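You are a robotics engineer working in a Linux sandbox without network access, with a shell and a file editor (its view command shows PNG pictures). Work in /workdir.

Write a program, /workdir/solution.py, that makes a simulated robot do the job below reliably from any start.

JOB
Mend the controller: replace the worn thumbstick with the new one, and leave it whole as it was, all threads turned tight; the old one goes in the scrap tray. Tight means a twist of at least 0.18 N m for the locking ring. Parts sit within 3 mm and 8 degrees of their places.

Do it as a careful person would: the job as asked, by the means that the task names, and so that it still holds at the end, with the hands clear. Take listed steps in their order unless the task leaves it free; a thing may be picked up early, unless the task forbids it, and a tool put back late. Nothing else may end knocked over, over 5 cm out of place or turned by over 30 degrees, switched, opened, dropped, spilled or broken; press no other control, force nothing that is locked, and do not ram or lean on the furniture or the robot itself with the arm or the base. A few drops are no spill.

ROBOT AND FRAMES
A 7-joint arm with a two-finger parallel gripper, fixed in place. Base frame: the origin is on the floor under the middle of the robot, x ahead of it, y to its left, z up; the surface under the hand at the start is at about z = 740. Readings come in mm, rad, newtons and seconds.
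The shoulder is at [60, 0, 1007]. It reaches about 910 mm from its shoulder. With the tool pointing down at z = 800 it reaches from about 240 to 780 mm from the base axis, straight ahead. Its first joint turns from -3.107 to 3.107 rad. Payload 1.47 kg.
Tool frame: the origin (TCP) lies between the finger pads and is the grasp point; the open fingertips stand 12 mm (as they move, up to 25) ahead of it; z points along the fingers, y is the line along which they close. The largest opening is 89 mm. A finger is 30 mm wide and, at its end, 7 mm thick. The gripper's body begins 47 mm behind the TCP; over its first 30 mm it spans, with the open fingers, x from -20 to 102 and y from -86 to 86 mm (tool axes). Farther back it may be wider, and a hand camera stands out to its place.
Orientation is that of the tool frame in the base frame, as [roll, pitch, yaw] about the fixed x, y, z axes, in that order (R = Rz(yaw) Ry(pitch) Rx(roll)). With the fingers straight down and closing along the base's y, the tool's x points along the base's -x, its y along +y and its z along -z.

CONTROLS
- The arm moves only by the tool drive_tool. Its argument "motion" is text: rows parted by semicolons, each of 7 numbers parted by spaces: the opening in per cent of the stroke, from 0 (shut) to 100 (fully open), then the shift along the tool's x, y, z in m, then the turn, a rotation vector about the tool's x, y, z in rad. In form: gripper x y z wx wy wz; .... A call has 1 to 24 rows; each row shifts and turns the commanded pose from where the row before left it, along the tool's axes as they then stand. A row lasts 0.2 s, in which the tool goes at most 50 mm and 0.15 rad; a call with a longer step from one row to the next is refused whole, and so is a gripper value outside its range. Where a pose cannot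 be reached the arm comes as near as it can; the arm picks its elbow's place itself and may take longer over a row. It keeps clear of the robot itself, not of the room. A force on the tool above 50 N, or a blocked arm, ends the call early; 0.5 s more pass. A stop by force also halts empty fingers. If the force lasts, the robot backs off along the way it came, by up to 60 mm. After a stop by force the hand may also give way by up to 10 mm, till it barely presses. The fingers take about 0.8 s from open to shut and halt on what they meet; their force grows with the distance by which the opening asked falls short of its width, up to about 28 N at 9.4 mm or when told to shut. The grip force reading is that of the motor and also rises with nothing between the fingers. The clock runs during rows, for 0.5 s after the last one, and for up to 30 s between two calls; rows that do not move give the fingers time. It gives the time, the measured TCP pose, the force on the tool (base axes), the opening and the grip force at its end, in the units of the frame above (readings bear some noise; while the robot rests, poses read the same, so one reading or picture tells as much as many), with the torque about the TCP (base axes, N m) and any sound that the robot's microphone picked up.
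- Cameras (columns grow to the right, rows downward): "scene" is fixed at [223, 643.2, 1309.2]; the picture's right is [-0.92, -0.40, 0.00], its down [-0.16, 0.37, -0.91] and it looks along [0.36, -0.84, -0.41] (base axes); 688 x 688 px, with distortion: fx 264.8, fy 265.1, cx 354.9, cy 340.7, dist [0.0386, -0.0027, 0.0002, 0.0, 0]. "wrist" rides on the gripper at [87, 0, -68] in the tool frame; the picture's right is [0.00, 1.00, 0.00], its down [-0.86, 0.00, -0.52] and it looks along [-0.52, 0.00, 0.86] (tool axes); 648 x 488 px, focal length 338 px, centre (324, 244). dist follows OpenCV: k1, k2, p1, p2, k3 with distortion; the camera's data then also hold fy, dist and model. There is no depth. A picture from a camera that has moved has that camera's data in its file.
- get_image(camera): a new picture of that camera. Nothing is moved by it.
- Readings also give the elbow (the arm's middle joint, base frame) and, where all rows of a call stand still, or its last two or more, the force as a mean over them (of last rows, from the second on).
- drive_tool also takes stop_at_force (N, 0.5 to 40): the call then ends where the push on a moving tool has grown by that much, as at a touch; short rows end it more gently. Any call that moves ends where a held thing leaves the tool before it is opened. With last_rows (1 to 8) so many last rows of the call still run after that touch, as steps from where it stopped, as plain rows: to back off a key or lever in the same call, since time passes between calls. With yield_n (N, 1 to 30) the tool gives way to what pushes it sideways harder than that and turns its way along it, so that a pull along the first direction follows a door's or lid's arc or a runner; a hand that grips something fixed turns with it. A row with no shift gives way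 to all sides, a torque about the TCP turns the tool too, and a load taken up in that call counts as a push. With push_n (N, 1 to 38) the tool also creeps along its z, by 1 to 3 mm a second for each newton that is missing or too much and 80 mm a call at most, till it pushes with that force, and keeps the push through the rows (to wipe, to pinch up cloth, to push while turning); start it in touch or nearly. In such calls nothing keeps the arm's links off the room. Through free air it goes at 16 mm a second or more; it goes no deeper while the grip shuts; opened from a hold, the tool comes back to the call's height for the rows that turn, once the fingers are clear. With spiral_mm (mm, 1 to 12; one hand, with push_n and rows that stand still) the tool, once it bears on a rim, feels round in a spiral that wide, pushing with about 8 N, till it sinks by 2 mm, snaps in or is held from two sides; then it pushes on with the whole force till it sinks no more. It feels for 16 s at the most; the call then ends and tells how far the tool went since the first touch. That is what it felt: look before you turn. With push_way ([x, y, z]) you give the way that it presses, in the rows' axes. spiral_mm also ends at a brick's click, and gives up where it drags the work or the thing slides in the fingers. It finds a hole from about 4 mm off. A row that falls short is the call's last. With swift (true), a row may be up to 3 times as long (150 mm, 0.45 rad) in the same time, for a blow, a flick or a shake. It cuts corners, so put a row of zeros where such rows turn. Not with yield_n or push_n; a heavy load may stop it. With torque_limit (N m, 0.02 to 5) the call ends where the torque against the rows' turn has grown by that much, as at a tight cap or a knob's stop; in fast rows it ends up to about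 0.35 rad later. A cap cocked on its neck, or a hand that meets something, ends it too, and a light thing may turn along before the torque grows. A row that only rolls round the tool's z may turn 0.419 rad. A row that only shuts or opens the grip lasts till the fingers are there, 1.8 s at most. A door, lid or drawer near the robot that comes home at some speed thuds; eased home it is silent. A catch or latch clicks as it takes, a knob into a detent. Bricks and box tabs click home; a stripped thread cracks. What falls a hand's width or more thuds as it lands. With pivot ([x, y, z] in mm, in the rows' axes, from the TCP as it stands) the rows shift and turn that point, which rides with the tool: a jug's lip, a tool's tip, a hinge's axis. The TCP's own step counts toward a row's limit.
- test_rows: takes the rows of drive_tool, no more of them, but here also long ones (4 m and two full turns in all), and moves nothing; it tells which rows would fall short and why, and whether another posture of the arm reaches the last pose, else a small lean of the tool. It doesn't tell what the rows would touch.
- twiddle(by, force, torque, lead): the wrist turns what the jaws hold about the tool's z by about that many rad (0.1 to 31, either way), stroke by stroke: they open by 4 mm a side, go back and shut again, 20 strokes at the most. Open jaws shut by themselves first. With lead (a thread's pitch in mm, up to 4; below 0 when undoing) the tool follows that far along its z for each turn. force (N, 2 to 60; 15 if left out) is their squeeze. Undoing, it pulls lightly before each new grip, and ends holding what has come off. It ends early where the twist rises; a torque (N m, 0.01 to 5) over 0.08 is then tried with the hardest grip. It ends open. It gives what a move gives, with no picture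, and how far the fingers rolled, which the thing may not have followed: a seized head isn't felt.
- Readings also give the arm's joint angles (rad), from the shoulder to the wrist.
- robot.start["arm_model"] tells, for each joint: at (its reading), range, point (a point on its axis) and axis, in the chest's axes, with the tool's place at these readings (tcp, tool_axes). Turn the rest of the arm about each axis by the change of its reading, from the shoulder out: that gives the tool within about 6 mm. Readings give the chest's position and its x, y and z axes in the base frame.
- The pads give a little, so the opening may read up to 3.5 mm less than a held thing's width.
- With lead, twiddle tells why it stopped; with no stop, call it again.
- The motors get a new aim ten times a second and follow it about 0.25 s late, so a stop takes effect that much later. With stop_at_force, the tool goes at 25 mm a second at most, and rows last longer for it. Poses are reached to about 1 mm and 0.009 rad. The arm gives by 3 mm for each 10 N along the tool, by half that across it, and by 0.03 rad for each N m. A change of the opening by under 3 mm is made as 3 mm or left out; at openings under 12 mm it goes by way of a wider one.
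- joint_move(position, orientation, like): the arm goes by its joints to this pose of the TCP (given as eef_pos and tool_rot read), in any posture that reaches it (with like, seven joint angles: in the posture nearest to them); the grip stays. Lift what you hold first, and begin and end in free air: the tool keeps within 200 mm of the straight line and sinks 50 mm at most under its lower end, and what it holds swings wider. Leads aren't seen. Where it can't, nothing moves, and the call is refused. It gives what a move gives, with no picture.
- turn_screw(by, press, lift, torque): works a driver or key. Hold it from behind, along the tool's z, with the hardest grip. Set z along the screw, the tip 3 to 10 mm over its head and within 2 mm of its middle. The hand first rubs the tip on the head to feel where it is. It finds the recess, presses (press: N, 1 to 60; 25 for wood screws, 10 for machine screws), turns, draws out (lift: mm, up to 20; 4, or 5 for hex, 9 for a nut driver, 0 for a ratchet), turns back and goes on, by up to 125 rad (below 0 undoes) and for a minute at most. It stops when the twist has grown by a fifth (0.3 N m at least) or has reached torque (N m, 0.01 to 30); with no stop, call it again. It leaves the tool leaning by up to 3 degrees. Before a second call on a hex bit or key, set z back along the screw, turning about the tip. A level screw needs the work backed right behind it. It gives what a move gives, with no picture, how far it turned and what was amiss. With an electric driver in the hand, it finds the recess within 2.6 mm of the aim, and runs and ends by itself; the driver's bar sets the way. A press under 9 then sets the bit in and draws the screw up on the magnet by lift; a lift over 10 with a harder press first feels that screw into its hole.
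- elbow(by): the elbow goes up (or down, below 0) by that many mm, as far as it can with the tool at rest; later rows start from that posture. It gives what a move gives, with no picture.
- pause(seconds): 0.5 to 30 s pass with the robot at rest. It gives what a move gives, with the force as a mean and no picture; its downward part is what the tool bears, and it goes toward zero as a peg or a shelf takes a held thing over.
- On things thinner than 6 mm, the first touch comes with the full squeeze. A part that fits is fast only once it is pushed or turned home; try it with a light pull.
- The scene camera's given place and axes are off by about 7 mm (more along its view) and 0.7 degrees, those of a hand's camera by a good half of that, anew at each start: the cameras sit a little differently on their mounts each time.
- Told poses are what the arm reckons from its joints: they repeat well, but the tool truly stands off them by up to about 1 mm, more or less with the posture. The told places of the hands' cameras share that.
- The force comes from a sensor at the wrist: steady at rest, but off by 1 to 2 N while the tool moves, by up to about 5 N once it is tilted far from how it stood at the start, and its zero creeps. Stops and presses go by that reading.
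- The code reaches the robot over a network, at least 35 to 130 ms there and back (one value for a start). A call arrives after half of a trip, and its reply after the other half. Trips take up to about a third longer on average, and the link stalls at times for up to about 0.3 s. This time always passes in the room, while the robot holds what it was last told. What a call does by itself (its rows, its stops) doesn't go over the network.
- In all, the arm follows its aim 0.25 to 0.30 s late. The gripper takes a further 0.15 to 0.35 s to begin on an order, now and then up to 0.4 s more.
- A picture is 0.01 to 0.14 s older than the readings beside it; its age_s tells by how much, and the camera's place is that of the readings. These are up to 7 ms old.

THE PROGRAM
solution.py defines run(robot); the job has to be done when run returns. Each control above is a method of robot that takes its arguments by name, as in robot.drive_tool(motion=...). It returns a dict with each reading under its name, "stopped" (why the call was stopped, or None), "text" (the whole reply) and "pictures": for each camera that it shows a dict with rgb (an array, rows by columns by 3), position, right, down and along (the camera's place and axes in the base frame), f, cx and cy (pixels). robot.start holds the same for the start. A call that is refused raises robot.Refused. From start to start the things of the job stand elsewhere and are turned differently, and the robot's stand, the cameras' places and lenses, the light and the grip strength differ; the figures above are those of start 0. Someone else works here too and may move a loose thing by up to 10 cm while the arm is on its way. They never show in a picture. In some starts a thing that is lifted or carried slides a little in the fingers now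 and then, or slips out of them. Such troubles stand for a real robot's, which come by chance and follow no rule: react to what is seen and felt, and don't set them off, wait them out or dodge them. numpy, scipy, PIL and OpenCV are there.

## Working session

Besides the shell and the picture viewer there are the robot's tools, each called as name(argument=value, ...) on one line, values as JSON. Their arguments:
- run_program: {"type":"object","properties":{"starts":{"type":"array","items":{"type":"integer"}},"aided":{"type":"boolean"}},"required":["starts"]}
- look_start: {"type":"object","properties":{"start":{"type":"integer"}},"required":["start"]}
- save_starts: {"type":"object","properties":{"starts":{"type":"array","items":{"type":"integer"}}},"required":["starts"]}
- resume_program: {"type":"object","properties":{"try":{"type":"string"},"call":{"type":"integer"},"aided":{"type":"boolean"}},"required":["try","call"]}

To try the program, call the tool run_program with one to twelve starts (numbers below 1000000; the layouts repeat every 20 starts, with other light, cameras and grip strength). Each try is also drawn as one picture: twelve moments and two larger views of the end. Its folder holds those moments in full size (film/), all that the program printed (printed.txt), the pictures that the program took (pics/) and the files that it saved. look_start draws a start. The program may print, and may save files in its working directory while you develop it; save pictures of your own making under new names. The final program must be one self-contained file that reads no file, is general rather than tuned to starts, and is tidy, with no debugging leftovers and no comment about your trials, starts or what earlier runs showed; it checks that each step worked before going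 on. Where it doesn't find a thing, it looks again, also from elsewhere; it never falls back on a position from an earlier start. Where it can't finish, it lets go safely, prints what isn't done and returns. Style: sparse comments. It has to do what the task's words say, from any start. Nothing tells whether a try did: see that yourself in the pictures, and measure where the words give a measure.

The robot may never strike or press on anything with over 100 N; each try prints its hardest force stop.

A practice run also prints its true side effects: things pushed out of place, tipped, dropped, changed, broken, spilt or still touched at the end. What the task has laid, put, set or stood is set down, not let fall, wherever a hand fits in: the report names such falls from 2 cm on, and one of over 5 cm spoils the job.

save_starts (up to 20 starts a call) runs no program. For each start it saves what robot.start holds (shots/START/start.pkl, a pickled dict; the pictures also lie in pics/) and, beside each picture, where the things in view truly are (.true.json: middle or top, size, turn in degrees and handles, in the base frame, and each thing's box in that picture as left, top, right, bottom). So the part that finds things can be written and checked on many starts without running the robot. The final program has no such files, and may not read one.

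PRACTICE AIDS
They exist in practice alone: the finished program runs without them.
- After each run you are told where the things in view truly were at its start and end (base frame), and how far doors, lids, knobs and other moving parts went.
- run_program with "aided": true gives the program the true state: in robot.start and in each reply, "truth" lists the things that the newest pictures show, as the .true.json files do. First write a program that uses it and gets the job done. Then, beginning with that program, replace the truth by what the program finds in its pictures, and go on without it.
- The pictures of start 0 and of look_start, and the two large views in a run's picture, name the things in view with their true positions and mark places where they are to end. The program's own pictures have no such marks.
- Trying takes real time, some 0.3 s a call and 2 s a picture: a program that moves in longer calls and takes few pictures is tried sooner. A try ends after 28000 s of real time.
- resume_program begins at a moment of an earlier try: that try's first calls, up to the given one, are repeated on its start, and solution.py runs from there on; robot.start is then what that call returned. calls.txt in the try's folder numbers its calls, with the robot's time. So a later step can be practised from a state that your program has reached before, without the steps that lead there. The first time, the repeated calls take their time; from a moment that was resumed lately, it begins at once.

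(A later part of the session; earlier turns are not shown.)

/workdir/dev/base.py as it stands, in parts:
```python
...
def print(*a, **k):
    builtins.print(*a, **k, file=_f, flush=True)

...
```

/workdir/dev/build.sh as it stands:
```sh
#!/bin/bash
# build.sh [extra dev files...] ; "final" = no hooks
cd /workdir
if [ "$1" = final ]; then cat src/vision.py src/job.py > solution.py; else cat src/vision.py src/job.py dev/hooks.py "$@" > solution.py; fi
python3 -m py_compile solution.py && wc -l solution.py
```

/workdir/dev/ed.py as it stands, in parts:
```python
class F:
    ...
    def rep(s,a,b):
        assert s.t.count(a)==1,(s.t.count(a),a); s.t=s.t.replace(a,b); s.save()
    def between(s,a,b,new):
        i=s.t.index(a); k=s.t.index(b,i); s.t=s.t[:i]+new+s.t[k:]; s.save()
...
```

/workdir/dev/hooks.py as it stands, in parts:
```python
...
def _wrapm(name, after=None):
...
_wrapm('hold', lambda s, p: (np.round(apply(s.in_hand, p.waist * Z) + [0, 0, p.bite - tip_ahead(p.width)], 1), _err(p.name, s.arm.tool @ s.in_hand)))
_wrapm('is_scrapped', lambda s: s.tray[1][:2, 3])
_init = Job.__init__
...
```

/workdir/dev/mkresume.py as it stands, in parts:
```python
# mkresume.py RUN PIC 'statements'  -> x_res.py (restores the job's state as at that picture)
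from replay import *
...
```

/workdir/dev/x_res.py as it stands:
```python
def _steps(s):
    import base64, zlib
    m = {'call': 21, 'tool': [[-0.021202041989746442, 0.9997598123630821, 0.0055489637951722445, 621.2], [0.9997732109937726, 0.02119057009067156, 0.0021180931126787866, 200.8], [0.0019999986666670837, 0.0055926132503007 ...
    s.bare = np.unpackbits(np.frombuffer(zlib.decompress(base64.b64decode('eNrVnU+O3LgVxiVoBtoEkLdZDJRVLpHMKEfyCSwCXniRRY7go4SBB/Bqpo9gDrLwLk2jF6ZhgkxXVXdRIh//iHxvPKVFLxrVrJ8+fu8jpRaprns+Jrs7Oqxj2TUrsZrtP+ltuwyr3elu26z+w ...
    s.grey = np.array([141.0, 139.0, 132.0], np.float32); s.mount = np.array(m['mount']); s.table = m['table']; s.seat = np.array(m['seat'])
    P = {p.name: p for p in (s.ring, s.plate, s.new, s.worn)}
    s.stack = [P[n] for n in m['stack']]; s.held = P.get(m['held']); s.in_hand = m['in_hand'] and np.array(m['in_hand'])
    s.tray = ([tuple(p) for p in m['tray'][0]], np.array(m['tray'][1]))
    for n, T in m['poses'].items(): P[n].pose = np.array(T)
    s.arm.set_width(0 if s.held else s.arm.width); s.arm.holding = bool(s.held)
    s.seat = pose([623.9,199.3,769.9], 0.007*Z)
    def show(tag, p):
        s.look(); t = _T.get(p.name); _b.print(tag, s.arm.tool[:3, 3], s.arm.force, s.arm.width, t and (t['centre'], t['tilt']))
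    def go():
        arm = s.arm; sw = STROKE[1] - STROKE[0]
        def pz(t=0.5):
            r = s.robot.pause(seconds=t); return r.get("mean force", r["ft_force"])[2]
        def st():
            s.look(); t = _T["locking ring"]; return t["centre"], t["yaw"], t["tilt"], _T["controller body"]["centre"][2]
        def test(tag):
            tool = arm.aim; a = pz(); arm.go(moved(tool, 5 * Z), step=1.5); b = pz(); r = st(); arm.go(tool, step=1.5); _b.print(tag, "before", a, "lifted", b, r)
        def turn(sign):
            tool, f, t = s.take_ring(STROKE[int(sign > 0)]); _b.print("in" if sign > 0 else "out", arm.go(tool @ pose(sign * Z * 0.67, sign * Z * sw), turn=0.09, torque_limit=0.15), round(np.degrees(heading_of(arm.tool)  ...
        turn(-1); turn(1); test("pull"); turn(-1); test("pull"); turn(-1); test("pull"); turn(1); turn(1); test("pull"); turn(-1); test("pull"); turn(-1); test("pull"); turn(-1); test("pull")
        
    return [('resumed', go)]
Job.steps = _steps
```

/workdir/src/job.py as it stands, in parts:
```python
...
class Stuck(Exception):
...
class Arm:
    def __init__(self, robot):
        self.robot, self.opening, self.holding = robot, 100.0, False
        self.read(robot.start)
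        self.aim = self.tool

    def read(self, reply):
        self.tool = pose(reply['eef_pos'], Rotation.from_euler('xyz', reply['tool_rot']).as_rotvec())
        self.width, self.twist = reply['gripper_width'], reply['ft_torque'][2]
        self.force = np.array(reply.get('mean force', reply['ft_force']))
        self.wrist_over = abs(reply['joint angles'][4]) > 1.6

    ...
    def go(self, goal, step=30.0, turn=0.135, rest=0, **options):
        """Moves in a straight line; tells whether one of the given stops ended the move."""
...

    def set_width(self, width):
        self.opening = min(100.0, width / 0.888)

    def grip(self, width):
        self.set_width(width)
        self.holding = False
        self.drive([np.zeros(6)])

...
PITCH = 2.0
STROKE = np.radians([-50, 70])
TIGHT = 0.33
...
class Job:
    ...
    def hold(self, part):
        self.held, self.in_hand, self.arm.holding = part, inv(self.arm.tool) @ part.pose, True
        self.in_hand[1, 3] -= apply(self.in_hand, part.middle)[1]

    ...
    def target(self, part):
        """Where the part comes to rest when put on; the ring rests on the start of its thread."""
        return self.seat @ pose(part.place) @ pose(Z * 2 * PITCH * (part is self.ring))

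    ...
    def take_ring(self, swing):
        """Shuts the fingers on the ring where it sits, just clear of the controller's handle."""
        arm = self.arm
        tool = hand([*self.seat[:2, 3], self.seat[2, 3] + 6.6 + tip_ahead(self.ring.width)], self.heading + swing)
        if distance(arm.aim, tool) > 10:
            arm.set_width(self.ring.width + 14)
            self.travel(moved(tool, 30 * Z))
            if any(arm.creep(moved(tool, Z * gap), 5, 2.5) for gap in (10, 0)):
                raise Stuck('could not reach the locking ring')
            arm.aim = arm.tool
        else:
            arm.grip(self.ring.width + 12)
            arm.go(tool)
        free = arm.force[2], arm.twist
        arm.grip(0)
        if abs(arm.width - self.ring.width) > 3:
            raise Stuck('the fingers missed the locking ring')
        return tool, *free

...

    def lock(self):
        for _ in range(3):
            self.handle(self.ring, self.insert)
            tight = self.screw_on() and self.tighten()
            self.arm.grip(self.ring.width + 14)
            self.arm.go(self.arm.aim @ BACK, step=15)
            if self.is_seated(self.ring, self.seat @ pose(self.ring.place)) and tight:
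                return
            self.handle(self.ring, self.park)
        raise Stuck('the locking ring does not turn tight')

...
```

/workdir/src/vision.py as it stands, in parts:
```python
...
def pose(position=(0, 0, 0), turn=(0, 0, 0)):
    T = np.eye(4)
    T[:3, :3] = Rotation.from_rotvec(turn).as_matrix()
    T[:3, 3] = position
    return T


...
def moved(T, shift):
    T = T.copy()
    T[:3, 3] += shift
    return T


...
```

resume_program(try="034_start16", call=55, aided=true)

```text
start 16: the program ran to its end; ended at 256 s after 83 calls; force stops 0; side effects: none; picture: runs/039_start16/film.png
truly, at the start (base frame, mm): new thumbstick middle [654.0, 386.0, 759.0], turned -74.0 degrees; face plate middle [625.0, 200.0, 784.0], turned -90.0 degrees; locking ring middle [625.0, 200.0, 777.0], turned -90.0 degrees; worn thumbstick middle [630.0, 200.0, 785.0], turned -90.0 degrees; scrap tray top [625.0, -20.0, 744.0], turned -90.0 degrees; controller body middle [587.0, 200.0, 763.0], turned -90.0 degrees; spares tray middle [654.0, 386.0, 746.0], turned -80.0 degrees
truly, at the end (base frame, mm): new thumbstick middle [654.0, 386.0, 759.0], turned -74.0 degrees; face plate middle [624.0, 200.0, 784.0], turned -89.0 degrees; locking ring middle [624.0, 200.0, 781.0], turned 150.0 degrees; worn thumbstick middle [629.0, 201.0, 785.0], turned -89.0 degrees; scrap tray top [625.0, -20.0, 744.0], turned -90.0 degrees; controller body middle [586.0, 200.0, 763.0], turned -89.0 degrees; scrap tray middle [625.0, -20.0, 752.0], turned -90.0 degrees; spares tray middle [654.0, 386.0, 746.0], turned -80.0 degrees
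out True 4 -0.02 ([625.0, 201.0, 781.0], 31.0, 0, 764.0)
in False -120 0.02 ([625.0, 200.0, 780.0], -89.0, 0, 763.0)
pull before 2.3 lifted -1.45 ([625.0, 201.0, 784.0], -89.0, 0, 767.0)
out False 120 -0.01 ([624.0, 200.0, 781.0], 31.0, 0, 763.0)
pull before 0.13 lifted -0.55 ([624.0, 200.0, 786.0], 31.0, 0, 763.0)
out True 5 -0.01 ([624.0, 201.0, 781.0], 31.0, 0, 764.0)
pull before 0.08 lifted -1.17 ([624.0, 201.0, 786.0], 31.0, 0, 768.0)
in False -119 0.0 ([624.0, 200.0, 780.0], -89.0, 0, 763.0)
in False -120 0.0 ([624.0, 200.0, 780.0], 151.0, 0, 764.0)
pull before -0.34 lifted -1.37 ([624.0, 200.0, 784.0], 151.0, 1, 768.0)
out False 120 -0.01 ([624.0, 201.0, 780.0], -90.0, 0, 763.0)
pull before -0.53 lifted -1.05 ([624.0, 200.0, 785.0], -90.0, 0, 768.0)
out False 120 -0.02 ([624.0, 201.0, 781.0], 30.0, 0, 764.0)
pull before -0.46 lifted -1.73 ([624.0, 201.0, 785.0], 30.0, 1, 767.0)
out False 120 0.0 ([624.0, 201.0, 782.0], 150.0, 0, 763.0)
pull before -0.19 lifted 0.02 ([624.0, 200.0, 787.0], 150.0, 0, 763.0)
The controller is mended.
```

```bash
cd /workdir/dev && cat ed.py && cat > e_tmp.py <<'E'
from ed import *
j.rep('''    def set_width(self, width):
''','''    def tare(self):
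        self.read(self.robot.pause(seconds=0.5))
        self.idle_force, self.idle_twist = self.force[2], self.twist

    def load(self):
        """The weight that the hand has taken up since it was tared."""
        self.read(self.robot.pause(seconds=0.5))
        return self.idle_force - self.force[2]

    def set_width(self, width):
''')
j.rep('''        self.read(robot.start)
        self.aim = self.tool
''','''        self.read(robot.start)
        self.aim, self.idle_force, self.idle_twist = self.tool, 0.0, 0.0
''')
j.between('''        free = arm.force[2], arm.twist
''','''    def lock(self):
''','''        arm.tare()
        arm.grip(0)
        if abs(arm.width - self.ring.width) > 3:
            raise Stuck('the fingers missed the locking ring')
        return tool

    def turn_ring(self, inward, torque=0.15):
        """Turns the ring by one stroke; tells whether it resisted with the given torque."""
        begin, end = STROKE[::-1] if inward else STROKE
        advance = PITCH * (begin - end) / (2 * np.pi) + 0.4 * inward
        tool = self.take_ring(begin) @ pose(Z * advance, Z * (begin - end))
        return self.arm.go(tool, turn=0.09, torque_limit=torque)

    def comes_off(self):
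        """Lifts the ring, and lowers it again if the weight tells that the controller follows."""
        arm, tool = self.arm, self.arm.aim
        self.ring.pose = self.target(self.ring)
        self.hold(self.ring)
        for lift in (5, 20):
            arm.go(moved(tool, lift * Z), step=1.5)
            if arm.load() > 0.7:
                arm.go(tool, step=1.5)
                self.held = None
                return False
        self.stack.remove(self.ring)
        return True

    def unscrew(self, least_strokes):
        """Ends holding the ring."""
        for count in range(1, 21):
            if self.turn_ring(False, 1.0 if count == 1 and least_strokes else 0.15):
                # A ring that has only just caught its thread has to go in before it comes out.
                self.turn_ring(True)
                least_strokes = 0
            elif count >= least_strokes and self.comes_off():
                return
        raise Stuck('the locking ring does not come off')

    def screw_on(self):
        return any(self.turn_ring(True) for _ in range(12))

    def tighten(self):
        """Turns in small steps until the ring resists with enough twist."""
        arm, tool, twists = self.arm, self.take_ring(0.5), []
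        while len(twists) < 45 and max(twists, default=0) < TIGHT:
            arm.go(tool @ pose(turn=Z * 0.02 * (len(twists) + 1)), rest=2)
            twists.append(arm.twist - arm.idle_twist)
        return max(twists) > 0.75 * TIGHT

''')
E
python3 e_tmp.py && cd .. && sed -n '/def take_ring/,/def steps/p' src/job.py
```

```text
class F:
    def __init__(s,p): s.p='/workdir/'+p; s.t=open(s.p).read()
    def rep(s,a,b):
        assert s.t.count(a)==1,(s.t.count(a),a); s.t=s.t.replace(a,b); s.save()
    def between(s,a,b,new):
        i=s.t.index(a); k=s.t.index(b,i); s.t=s.t[:i]+new+s.t[k:]; s.save()
    def save(s): open(s.p,'w').write(s.t)
v=F('src/vision.py'); j=F('src/job.py'); h=F('dev/hooks.py')
    def take_ring(self, swing):
        """Shuts the fingers on the ring where it sits, just clear of the controller's handle."""
        arm = self.arm
        tool = hand([*self.seat[:2, 3], self.seat[2, 3] + 6.6 + tip_ahead(self.ring.width)], self.heading + swing)
        if distance(arm.aim, tool) > 10:
            arm.set_width(self.ring.width + 14)
            self.travel(moved(tool, 30 * Z))
            if any(arm.creep(moved(tool, Z * gap), 5, 2.5) for gap in (10, 0)):
                raise Stuck('could not reach the locking ring')
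            arm.aim = arm.tool
        else:
            arm.grip(self.ring.width + 12)
            arm.go(tool)
        arm.tare()
        arm.grip(0)
        if abs(arm.width - self.ring.width) > 3:
            raise Stuck('the fingers missed the locking ring')
        return tool

    def turn_ring(self, inward, torque=0.15):
        """Turns the ring by one stroke; tells whether it resisted with the given torque."""
        begin, end = STROKE[::-1] if inward else STROKE
        advance = PITCH * (begin - end) / (2 * np.pi) + 0.4 * inward
        tool = self.take_ring(begin) @ pose(Z * advance, Z * (begin - end))
        return self.arm.go(tool, turn=0.09, torque_limit=torque)

    def comes_off(self):
        """Lifts the ring, and lowers it again if the weight tells that the controller follows."""
        arm, tool = self.arm, self.arm.aim
        self.ring.pose = self.target(self.ring)
        self.hold(self.ring)
        for lift in (5, 20):
            arm.go(moved(tool, lift * Z), step=1.5)
            if arm.load() > 0.7:
                arm.go(tool, step=1.5)
                self.held = None
                return False
        self.stack.remove(self.ring)
        return True

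    def unscrew(self, least_strokes):
        """Ends holding the ring."""
        for count in range(1, 21):
            if self.turn_ring(False, 1.0 if count == 1 and least_strokes else 0.15):
                # A ring that has only just caught its thread has to go in before it comes out.
                self.turn_ring(True)
                least_strokes = 0
            elif count >= least_strokes and self.comes_off():
                return
        raise Stuck('the locking ring does not come off')

    def screw_on(self):
        return any(self.turn_ring(True) for _ in range(12))

    def tighten(self):
        """Turns in small steps until the ring resists with enough twist."""
        arm, tool, twists = self.arm, self.take_ring(0.5), []
        while len(twists) < 45 and max(twists, default=0) < TIGHT:
            arm.go(tool @ pose(turn=Z * 0.02 * (len(twists) + 1)), rest=2)
            twists.append(arm.twist - arm.idle_twist)
        return max(twists) > 0.75 * TIGHT

    def lock(self):
        for _ in range(3):
            self.handle(self.ring, self.insert)
            tight = self.screw_on() and self.tighten()
            self.arm.grip(self.ring.width + 14)
            self.arm.go(self.arm.aim @ BACK, step=15)
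            if self.is_seated(self.ring, self.seat @ pose(self.ring.place)) and tight:
                return
            self.handle(self.ring, self.park)
        raise Stuck('the locking ring does not turn tight')

    # ------------------------------------------------------------ all of it

    def steps(self):
```

```bash
cd /workdir/dev && cat > e_tmp.py <<'E'
from ed import *
j.between('''    def unscrew(self, least_strokes):
''','''    def screw_on(self):
''','''    def unscrew(self, least_strokes):
        """Ends holding the ring. One that has only just caught its thread has to go in before it comes out."""
        for count in range(1, 16):
            if self.turn_ring(False, 1.0 if count == 1 and least_strokes else 0.15):
                self.turn_ring(True)
                self.turn_ring(False, 1.0)
            if count >= least_strokes and self.comes_off():
                return
        raise Stuck('the locking ring does not come off')

''')
h.rep("_wrapm('is_scrapped'", "_wrapm('comes_off', lambda s: (round(s.arm.idle_force, 2), round(s.arm.idle_force - s.arm.force[2], 2)))\n_wrapm('is_scrapped'")
s=open('x_res.py').read()
a=s.index('        arm = s.arm; sw'); b=s.index("    return [('resumed'")
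s=s[:a]+'''        s.unscrew(0); show("off", s.ring); _b.print(_T["controller body"]["centre"])
'''+s[b:]
open('x_res.py','w').write(s)
E
python3 e_tmp.py && cd .. && dev/build.sh dev/x_res.py
```

```text
1299 solution.py
```

resume_program(try="034_start16", call=55, aided=true)

```text
start 16: the program ran to its end; ended at 172 s after 27 calls; force stops 0; side effects: none; picture: runs/040_start16/film.png
truly, at the start (base frame, mm): new thumbstick middle [654.0, 386.0, 759.0], turned -74.0 degrees; face plate middle [625.0, 200.0, 784.0], turned -90.0 degrees; locking ring middle [625.0, 200.0, 777.0], turned -90.0 degrees; worn thumbstick middle [630.0, 200.0, 785.0], turned -90.0 degrees; scrap tray top [625.0, -20.0, 744.0], turned -90.0 degrees; controller body middle [587.0, 200.0, 763.0], turned -90.0 degrees; spares tray middle [654.0, 386.0, 746.0], turned -80.0 degrees
truly, at the end (base frame, mm): new thumbstick middle [654.0, 386.0, 759.0], turned -74.0 degrees; face plate middle [624.0, 201.0, 784.0], turned -88.0 degrees; locking ring middle [519.0, 73.0, 746.0], turned -34.0 degrees; worn thumbstick middle [629.0, 201.0, 785.0], turned -88.0 degrees; scrap tray top [625.0, -20.0, 744.0], turned -90.0 degrees; controller body middle [586.0, 200.0, 763.0], turned -88.0 degrees; scrap tray middle [625.0, -20.0, 752.0], turned -90.0 degrees
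off [623.3 200.1 818.8] [-0.18  0.03 -0.24] 56.3 ([624.0, 201.0, 800.0], 0)
[586.0, 200.0, 763.0]
The controller is mended.
```

```bash
cd /workdir && cat src/vision.py
```

```text
from contextlib import suppress
from dataclasses import dataclass
from itertools import product

import cv2
import numpy as np
from scipy.spatial.transform import Rotation

# Lengths are in mm, poses are 4 x 4 matrices.

# ---------------------------------------------------------------- shapes

OPEN, HIDDEN, ORANGE, DARK, WHITE, TAN, BLUE, BLACK, SHELL, GREEN, FRAME, RED = range(12)
COLOUR = np.array([
    [0.72, 0.72, 0.72], [0.0, 0.0, 0.0], [0.95, 0.56, 0.29], [0.36, 0.39, 0.44],
    [1.1, 1.14, 1.2], [0.79, 0.74, 0.61], [0.27, 0.44, 0.78], [0.17, 0.18, 0.19],
    [0.8, 0.84, 0.9], [0.14, 0.28, 0.21], [0.24, 0.25, 0.26], [0.86, 0.29, 0.28]])
COLOURFUL = np.isin(range(12), (ORANGE, TAN, BLUE, GREEN, RED))

# A shape is a list of prisms: (material, bottom, top, outline, hole or None).
# An outline is a circle (x, y, radius) or a rectangle (x, y, half x, half y).
RING = [(ORANGE, 0, 8.5, (0, 0, 28.1), (0, 0, 25.8)),
        (ORANGE, 8.5, 11.45, (0, 0, 28.1), (0, 0, 21.65)),
        (ORANGE, 11.45, 12.35, (0, 0, 27.25), (0, 0, 21.65))]
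PLATE = [(BLACK, -0.05, 0, (0, 0, 18.5), None),
         (DARK, 0, 3.15, (0, 0, 20.5), None),
         (DARK, 3.15, 4.65, (0, 0, 24.3), None),
         (DARK, 4.65, 14.7, (0, 0, 21.2), None),
         (DARK, 14.7, 15.7, (0, 0, 20.4), None),
         (HIDDEN, 14.7, 15.8, (5, 0, 9.6), None),
         (WHITE, 15.7, 17.9, (-12.1, 7.05, 4.05), None),
         (WHITE, 15.7, 17.9, (-12.1, -7.05, 4.05), None)]
NECK = [(HIDDEN, -20, -0.2, (0, 0, 30), None),
        (SHELL, -0.1, 0, (0, 0, 28), (0, 0, 21.5)),
        (SHELL, 0, 7.7, (0, 0, 24.1), (0, 0, 21.75)),
        (GREEN, -0.1, 0, (0, 0, 21.5), None),
        (FRAME, 0, 4.3, (5, 0, 11.65, 11.65), (5, 0, 9.65, 9.65)),
        (HIDDEN, 0, 2, (-13, 7.5, 3.5), None),
        (HIDDEN, 0, 2, (-13, -7.5, 3.5), None)]


def stick_shape(base, cap):
    return [(base, 0, 10.5, (0, 0, 8.9, 8.9), None),
            (cap, 10.5, 21.6, (0, 0, 5.65), None),
            (cap, 21.6, 28.4, (0, 0, 7.8), None),
            (cap, 28.4, 29.2, (0, 0, 7.05), None)]


def shifted(shape, x, z):
    def move(outline):
        return outline and (outline[0] + x, *outline[1:])
    return [(m, lo + z, hi + z, move(outer), move(hole)) for m, lo, hi, outer, hole in shape]


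def tip_ahead(width):
    return float(np.interp(width, [0, 16, 27, 43, 49, 57, 65, 76, 89],
                           [24.2, 25.1, 25.2, 23.8, 23, 21.6, 20, 16.8, 12.2]))


def finger_shape(width):
    tip = tip_ahead(width)
    return [prism for side in (-1, 1) for prism in (
        (HIDDEN, tip - 38, tip + 0.7, (0, side * (width / 2 + 4), 12, 4.3), None),
        (HIDDEN, -60, tip - 19, (0, side * (width / 2 + 20), 16, 14), None))]


# ---------------------------------------------------------------- poses

def pose(position=(0, 0, 0), turn=(0, 0, 0)):
    T = np.eye(4)
    T[:3, :3] = Rotation.from_rotvec(turn).as_matrix()
    T[:3, 3] = position
    return T


def apply(T, points):
    return points @ T[:3, :3].T + T[:3, 3]


def moved(T, shift):
    T = T.copy()
    T[:3, 3] += shift
    return T


def yaw_of(T):
    return np.arctan2(T[1, 0], T[0, 0])


def tilt_of(T):
    return np.degrees(np.arccos(np.clip(T[2, 2], -1, 1)))


inv = np.linalg.inv


# ---------------------------------------------------------------- edge fitting

class View:
    """A wrist picture, scaled so that the table is neutral grey of value 1."""

    def __init__(self, picture, tool, width, grey, mount):
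        self.image = cv2.GaussianBlur(picture['rgb'].astype(np.float32), (0, 0), 0.7) / grey
        self.told = np.eye(4)
        self.told[:3] = np.transpose([picture[k] for k in ('right', 'down', 'along', 'position')])
        self.camera = self.told @ mount
        self.f, self.centre = picture['f'], np.array([picture['cx'], picture['cy']]) - 0.5
        self.tool = tool
        self.screens = [(finger_shape(width), tool)]

    def project(self, points, camera=None):
        q = apply(inv(self.camera if camera is None else camera), points)
        return self.centre + self.f * q[..., :2] / q[..., 2:]

    def rays(self, pixels):
        q = (np.asarray(pixels, float) - self.centre) / self.f
        return np.concatenate([q, np.ones_like(q[..., :1])], -1) @ self.camera[:3, :3].T

    def on_level(self, pixels, z):
        d, eye = self.rays(pixels), self.camera[:3, 3]
        return eye + d * (z - eye[2]) / d[..., 2:]

    def sample(self, pixels):
        return cv2.remap(self.image, pixels.astype(np.float32), None, cv2.INTER_LINEAR,
                         borderMode=cv2.BORDER_REPLICATE)


def slab(origin, d, low, high):
    d = np.where(abs(d) < 1e-9, 1e-9, d)
    a, b = (low - origin) / d, (high - origin) / d
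    return np.minimum(a, b), np.maximum(a, b)


def crossing(eye, d, outline):
    """Where rays enter and leave an endless prism."""
    x, y = eye[0] - outline[0], eye[1] - outline[1]
    if len(outline) == 4:
        a = slab(x, d[:, 0], -outline[2], outline[2])
        b = slab(y, d[:, 1], -outline[3], outline[3])
        return np.maximum(a[0], b[0]), np.minimum(a[1], b[1])
    a = d[:, 0] ** 2 + d[:, 1] ** 2 + 1e-12
    mid = -(x * d[:, 0] + y * d[:, 1]) / a
    gap = mid ** 2 - (x * x + y * y - outline[2] ** 2) / a
    half = np.sign(gap) * np.sqrt(abs(gap))
    return mid - half, mid + half


def materials(view, scene, pixels):
    """The material that each pixel should show."""
    rays = view.rays(pixels)
    depth, label = np.full(len(rays), np.inf), np.full(len(rays), OPEN)
    for shape, T in scene:
        eye, d = apply(inv(T), view.camera[:3, 3]), rays @ T[:3, :3]
        for material, low, high, outline, hole in shape:
            a, b = slab(eye[2], d[:, 2], low, high), crossing(eye, d, outline)
            enter, leave = np.maximum(a[0], b[0]), np.minimum(a[1], b[1])
            if hole:
                c = crossing(eye, d, hole)
                enter = np.where((c[0] < enter) & (enter < c[1]), c[1], enter)
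            hit = (enter < leave) & (enter < depth) & (enter > 0)
            depth[hit], label[hit] = enter[hit], material
    return label


def wire(shape, eye, spacing):
    """Points and tangents along all lines of a shape that may show as edges."""
    points, tangents = [], []

    def line(a, b):
        a, b = np.array(a, float), np.array(b, float)
        n = int(np.linalg.norm(b - a) / spacing)
        points.append(a + (b - a) * (np.arange(n)[:, None] + 0.5) / max(n, 1))
        tangents.append(np.tile((b - a) / np.linalg.norm(b - a), (n, 1)))

    for material, low, high, *outlines in shape:
        for x, y, *size in filter(None, outlines if material != HIDDEN else ()):
            if len(size) == 2:
                posts = [(x + i * size[0], y + j * size[1]) for i, j in ((1, 1), (-1, 1), (-1, -1), (1, -1))]
                for z in (low, high):
                    for k in range(4):
                        line((*posts[k - 1], z), (*posts[k], z))
            else:
                a = np.linspace(0, 2 * np.pi, int(2 * np.pi * size[0] / spacing), endpoint=False)
                for z in (low, high):
                    points.append(np.c_[x + size[0] * np.cos(a), y + size[0] * np.sin(a), 0 * a + z])
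                    tangents.append(np.c_[-np.sin(a), np.cos(a), 0 * a])
                facing = np.arctan2(eye[1] - y, eye[0] - x)
                aside = np.arccos(min(1, size[0] / (np.hypot(eye[0] - x, eye[1] - y) + 1e-9)))
                posts = [(x + size[0] * np.cos(facing + s), y + size[0] * np.sin(facing + s))
                         for s in (-aside, aside)]
            for post in posts:
                line((*post, low), (*post, high))
    return np.vstack(points), np.vstack(tangents)


def edges(shape, T, view, spacing=1.0):
    """Visible borders between materials: points, picture normals and colour weights."""
    points, tangents = wire(shape, apply(inv(T), view.camera[:3, 3]), spacing)
    pixels = view.project(apply(T, points))
    along = view.project(apply(T, points + 0.1 * tangents)) - pixels
    normals = along[:, ::-1] * [1, -1] / (np.linalg.norm(along, axis=1)[:, None] + 1e-9)
    probes = np.vstack([pixels + s * normals for s in (-2, -0.03, 0.03, 2)])
    far_a, a, b, far_b = materials(view, [(shape, T)] + view.screens, probes).reshape(4, -1)
    size = np.array(view.image.shape[1::-1])
    keep = ((a != b) & (a == far_a) & (b == far_b) & (a != HIDDEN) & (b != HIDDEN)
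            & (pixels > 4).all(1) & (pixels < size - 5).all(1))
    a, b = a[keep], b[keep]
    step = COLOUR[b] - COLOUR[a]
    weights = step - (0.85 * (COLOURFUL[a] | COLOURFUL[b]) * step.mean(1))[:, None]
    weights /= (weights * step).sum(1, keepdims=True)
    return points[keep], normals[keep], weights


def contrast(view, pixels, normals, weights, half):
    """The colour step across each edge, as a share of the expected step."""
    step = view.sample(pixels + half * normals) - view.sample(pixels - half * normals)
    return (step * weights).sum(-1)


def search(shape, T, view, shifts):
    """The best of the given shifts of a pose, with its score from 0 to 1."""
    points, normals, weights = edges(shape, T, view, 2.0)
    if len(points) < 8:
        return 0.0, T
    pixels = view.project(apply(T, points) + shifts[:, None])
    scores = np.clip(contrast(view, pixels, normals, weights, 2.0) / 0.6, -0.3, 1).mean(1)
    return scores.max(), moved(T, shifts[scores.argmax()])


def match(shape, T, view, reach):
    """Pairs edge points with the edges near them; also gives how many were looked for."""
    points, normals, weights = edges(shape, T, view)
    if not len(points):
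        return points, normals, normals, 0
    pixels = view.project(apply(T, points))
    steps = np.arange(-reach - 0.5, reach + 0.6, 0.5)
    c = contrast(view, pixels + steps[:, None, None] * normals, normals, weights, 1.0)
    peaks = (c[1:-1] >= c[:-2]) & (c[1:-1] > c[2:]) & (c[1:-1] > 0.1)
    rank = peaks * np.minimum(c[1:-1], 0.5) / (1 + (steps[1:-1, None] / reach) ** 2)
    k, i = rank.argmax(0) + 1, np.arange(len(points))
    left, mid, right = c[k - 1, i], c[k, i], c[k + 1, i]
    offset = steps[k] + 0.25 * (right - left) / np.maximum(2 * mid - left - right, 1e-6)
    found = peaks.any(0)
    return points[found], normals[found], (pixels + offset[:, None] * normals)[found], len(points)


def solve(residual, x, spread, scale):
    """Robust least squares, with a prior of the given spread about zero."""
    for _ in range(4):
        r = residual(x * spread)
        J = np.transpose([(residual((x + 1e-3 * e) * spread) - r) / 1e-3 for e in np.eye(len(x))])
        JW = J.T / (1 + (r / scale) ** 2) ** 2
        x = x - np.linalg.solve(JW @ J + np.eye(len(x)), JW @ r + x)
    return x


def misfit(view, T, pairs, camera=None):
    points, normals, seen, _ = pairs
    return ((view.project(apply(T, points), camera) - seen) * normals).sum(1)


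def fit(shape, guess, views, spread):
    """Refines a pose; gives the share of the edges that agree with it, and the pose."""
    def unpack(v):
        return pose(guess[:3, 3] + v[:3], v[3:]) @ moved(guess, -guess[:3, 3])

    x, spread = np.zeros(6), np.array(spread)
    for reach in (5, 4, 3, 2, 2):
        pairs = [(view, match(shape, unpack(x * spread), view, reach)) for view in views]
        x = solve(lambda v: np.concatenate([misfit(view, unpack(v), p) for view, p in pairs]), x, spread, reach / 2)
    T = unpack(x * spread)
    return min(np.sum(abs(misfit(view, T, p)) < 1) / max(30, p[3]) for view, p in pairs), T


def grid(first, second, reach, step):
    ticks = np.arange(-reach, reach + 0.1, step)
    return (ticks[:, None, None] * first + ticks[:, None] * second).reshape(-1, 3)


def best_fit(shape, guesses, view, shifts, spread, tries=3):
    found = sorted((search(shape, T, view, shifts) for T in guesses), key=lambda f: -f[0])
    fits = [fit(shape, T, [view], spread) for score, T in found[:tries] if score > 0.2]
    return max(fits, key=lambda f: f[0], default=(0.0, None))


def keep_depth(T, before, view, point):
    """One picture tells little along the line of sight: a pose that has hardly moved keeps its distance."""
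    sight = apply(before, point) - view.camera[:3, 3]
    shift = apply(T, point) - apply(before, point)
    along = sight * (shift @ sight) / (sight @ sight)
    return moved(T, -along) if np.linalg.norm(along) < 5 and np.linalg.norm(shift - along) < 3 else T


def settle(T, view, levels):
    """Slides an upright pose along the line of sight onto the level that it nearly stands on."""
    rise = min((level - T[2, 3] for level in levels), key=lambda rise: abs(rise - 0.4))
    sight = apply(T, 10 * Z) - view.camera[:3, 3]
    return moved(T, sight * rise / sight[2]) if abs(rise) < 2.6 and tilt_of(T) < 4 else T


def calibrate(shape, sightings, level):
    """The camera's true place on the hand, from views of one upright thing at a known level."""
    pairs = [match(shape, T, view, 2) for view, T in sightings]
    x, y = np.mean([T[:2, 3] for _, T in sightings], 0)
    start = pose([x, y, level], [0, 0, yaw_of(sightings[-1][1])])
    spread = np.array([5, 5, 8, 0.007, 0.007, 0.007, 10, 10, 0.1])

    def unpack(v):
        return pose(v[:3], v[3:6]), start @ pose([v[6], v[7], 0], [0, 0, v[8]])

    def residual(v):
        mount, T = unpack(v)
        return np.concatenate([misfit(view, T, p, view.told @ mount) for (view, _), p in zip(sightings, pairs)])

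    x = np.zeros(9)
    for scale in (100, 5, 1):
        x = solve(residual, x, spread, scale)
    return (*unpack(x * spread), np.median(abs(residual(x * spread))))


# ---------------------------------------------------------------- finding things

TRAY_FLOOR = 4.0
CELL = 2.0
FLOOR_PLAN = np.stack(np.meshgrid(np.arange(100, 1000, CELL), np.arange(-700, 700, CELL), indexing='ij'), -1)
X, Y, Z = np.eye(3)


def from_above(view, z):
    """The picture laid on the floor plan at that height, black where nothing is seen."""
    points = np.dstack([FLOOR_PLAN, np.full(FLOOR_PLAN.shape[:2], z)])
    pixels = view.project(points)
    ahead = (points - view.camera[:3, 3]) @ view.camera[:3, 2] > 1
    seen = ahead & (pixels > 0).all(-1) & (pixels < view.image.shape[1::-1]).all(-1)
    return view.sample(np.where(seen[..., None], pixels, 0)) * seen[..., None]


def tint(colour):
    """Red over green and green over blue, as logarithms."""
    return -np.diff(np.log(colour + 0.1), axis=-1)


def looks_like(colour, material, strictness=0.0):
    own, light = tint(COLOUR[material]), colour.mean(-1) / COLOUR[material].mean()
    if not COLOURFUL[material]:
        return (np.linalg.norm(tint(colour) - own, axis=-1) < 0.085) & (light > 0.3) & (light < 1.9 - 0.8 * strictness)
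    along, aside = np.moveaxis(tint(colour) @ [[own[0], -own[1]], [own[1], own[0]]] / (own @ own), -1, 0)
    return (along > 0.42 + 0.45 * strictness) & (along < 1.8) & (abs(aside) < 0.1 + 0.3 * along)


def outlines(mask):
    contours = cv2.findContours(mask.astype(np.uint8), cv2.RETR_LIST, cv2.CHAIN_APPROX_SIMPLE)[0]
    return [FLOOR_PLAN[c[:, 0, 1], c[:, 0, 0]].astype(np.float32) for c in contours]


def spots(part, view, level):
    """Middles of the patches that have about the part's colours and size."""
    plan, found = from_above(view, level + part.height / 2), []
    main = FLOOR_PLAN[looks_like(plan, part.colours[0])]
    for material, strictness in product(part.colours, (0, 0.5, 1)):
        share = cv2.GaussianBlur(looks_like(plan, material, strictness).astype(np.float32), (0, 0), 1)
        for outline in outlines(share > 0.4):
            middle, radius = cv2.minEnclosingCircle(outline)
            if (0.25 < radius / part.size < 1.2 and all(np.hypot(*(middle - f)) > 6 for f in found)
                    and np.sum(np.hypot(*(main - middle).T) < part.size) * CELL ** 2 > 0.1 * part.size ** 2):
                found.append(np.array(middle))
    return found


def colouring(part, T, view):
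    """How fully the picture shows the part's main colour where it should, from 0 to 1."""
    ticks = np.linspace(-1, 1, 31) * (0.6 * part.size + 12)
    across = (ticks[:, None, None] * view.camera[:3, 0] + ticks[:, None] * view.camera[:3, 1]).reshape(-1, 3)
    pixels = view.project(apply(T, part.middle) + across)
    own = materials(view, [(part.shape, T)] + view.screens, pixels) == part.colours[0]
    own &= (pixels > 0).all(1) & (pixels < view.image.shape[1::-1]).all(1)
    if own.sum() < 6:
        return 0.0
    share = looks_like(view.sample(pixels[None, own]), part.colours[0]).mean()
    return min(1.0, share / (0.4 if COLOURFUL[part.colours[0]] else 0.7))


def fit_resting(part, view, point):
    """The best of the ways in which the part could rest on a level near the point."""
    return best_fit(part.shape, [moved(T, point) for T in part.rests], view, grid(X, Y, 13.5, 1.5),
                    [5, 5, 4, 0.03, 0.03, 0.2])


def fit_propped(part, view, point):
    """The same for a part that leans on something, at any tilt."""
    leans = [moved(T, point) @ pose(Z * part.height / 2, np.radians(tilt) * Y) @ pose(-part.middle)
             for T in turns(30) for tilt in (20, 40, 65, 90, 125, 155)]
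    rough = sorted((search(part.shape, T, view, grid(X, Y, 13.5, 1.5)) for T in leans), key=lambda f: -f[0])
    spins = [pose(turn=a * Z) for a in np.arange(0, part.period + 0.1, 0.4)]
    return best_fit(part.shape, [T @ spin for _, T in rough[:5] for spin in spins], view, grid(X, Y, 3, 1.5),
                    [5, 5, 4, 0.15, 0.15, 0.2])


def find(part, view, level, near=(0, 0), radius=np.inf, ways=(fit_resting,)):
    """Poses of the part on about that level, the likeliest first."""
    fits = [way(part, view, [*p, level]) for p in spots(part, view, level) for way in ways
            if np.hypot(*(p - near[:2])) < radius]
    fits = [(q * colouring(part, T, view), T) for q, T in fits if q > AGREE]
    return sorted((f for f in fits if f[0] > AGREE), key=lambda f: -f[0])


def confirm(part, T, first, second):
    """How well a pose found in one view holds in another, and the pose that suits both."""
    sight = T[:3, 3] - first.camera[:3, 3]
    score, T = search(part.shape, T, second, np.arange(-20, 21)[:, None] * sight / np.linalg.norm(sight))
    if score < 0.2:
        return 0.0, T
    _, T = fit(part.shape, T, [first, second], [4, 4, 4, 0.15, 0.15, 0.2])
    return min(fit(part.shape, T, [view], [0.3] * 3 + [0.005] * 3)[0] * colouring(part, T, view)
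               for view in (first, second)), T


def find_tray(view, table):
    """The shape and pose of the red tray's floor, if the tray is in full view."""
    tints = tint(from_above(view, table + 18))
    for outline in outlines((tints[..., 0] > 0.45) & (tints[..., 1] < 0.3)):
        middle, size, angle = cv2.minAreaRect(outline)
        if 75 < min(size) < 125 and 95 < max(size) < 150:
            return ([(RED, -3, -1, (0, 0, size[0] / 2, size[1] / 2), None)],
                    pose([*middle, table + TRAY_FLOOR], np.radians(angle) * Z))
    return None


def bare_table(view, table):
    plan = from_above(view, table)
    light = cv2.GaussianBlur(plan.mean(-1), (0, 0), 1)
    rough = cv2.morphologyEx(np.log(light + 0.1), cv2.MORPH_GRADIENT, np.ones((3, 3)))
    plain = (abs(tint(plan)) < 0.1).all(-1) & (light > 0.5) & (rough < 0.08)
    _, labels, stats, _ = cv2.connectedComponentsWithStats(plain.astype(np.uint8), connectivity=4)
    return plain & (labels == stats[:, cv2.CC_STAT_AREA][1:].argmax() + 1 if plain.any() else plain)


# ---------------------------------------------------------------- the parts

AGREE = 0.5


def turns(step, span=360):
    return [pose(turn=np.radians(a) * Z) for a in range(0, span, step)]


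@dataclass(eq=False)
class Part:
    name: str
    shape: list
    colours: tuple
    size: float
    height: float
    rests: list                 # the ways in which it can lie on a level
    width: float = 0.0          # between the pads
    waist: float = 0.0          # height at which it is gripped
    bite: float = 0.0           # how far the fingertips reach past the waist
    entry: float = 0.0          # height over its place from which it may touch
    place: tuple = (0, 0, 0)    # on the controller, from the middle of the circuit board
    period: float = 0.0         # of its symmetry; 0 if it is round
    side_grips: tuple = ()      # when it lies: height on its axis, swing, slide, width
    pose: np.ndarray = None

    @property
    def middle(self):
        return Z * max(top for _, _, top, _, _ in self.shape) / 2


def make_stick(name, base, cap):
    lying = pose([-12, 0, 9], np.radians(92) * Y)
    side_grips = [(25, 0, 0, 15.6), (3, 0, 0, 17.8)] + [(14.6, np.pi / 2, slide, 29.2) for slide in (0, 8, -8)]
    return Part(name, stick_shape(base, cap), (base, cap), 22, 18, turns(15, 90) + [T @ lying for T in turns(15)],
                width=15.6, waist=25, bite=10, entry=7, place=(5, 0, 0.4), period=np.pi / 2, side_grips=side_grips)


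def make_parts():
    ring = Part('locking ring', RING, (ORANGE,), 57, 12, [pose(), pose([0, 0, 12.35], np.pi * X)],
                width=56, waist=6, bite=3.3, entry=12, place=(0, 0, 1))
    plate = Part('face plate', PLATE, (DARK,), 46, 20, turns(15) + [pose([0, 0, 17], np.pi * X)],
                 width=42.3, waist=11, bite=3.8, entry=26, place=(0, 0, 5), period=2 * np.pi)
    new = make_stick('new thumbstick', BLUE, BLACK)
    worn = make_stick('worn thumbstick', TAN, TAN)
    whole = Part('controller', assembly([worn, plate, ring]), (ORANGE,), 57, 16, turns(15))
    return ring, plate, new, worn, whole


def assembly(parts):
    return NECK + [prism for part in parts for prism in shifted(part.shape, part.place[0], part.place[2])]
```

```bash
cd /workdir && dev/build.sh
```

```text
1281 solution.py
```

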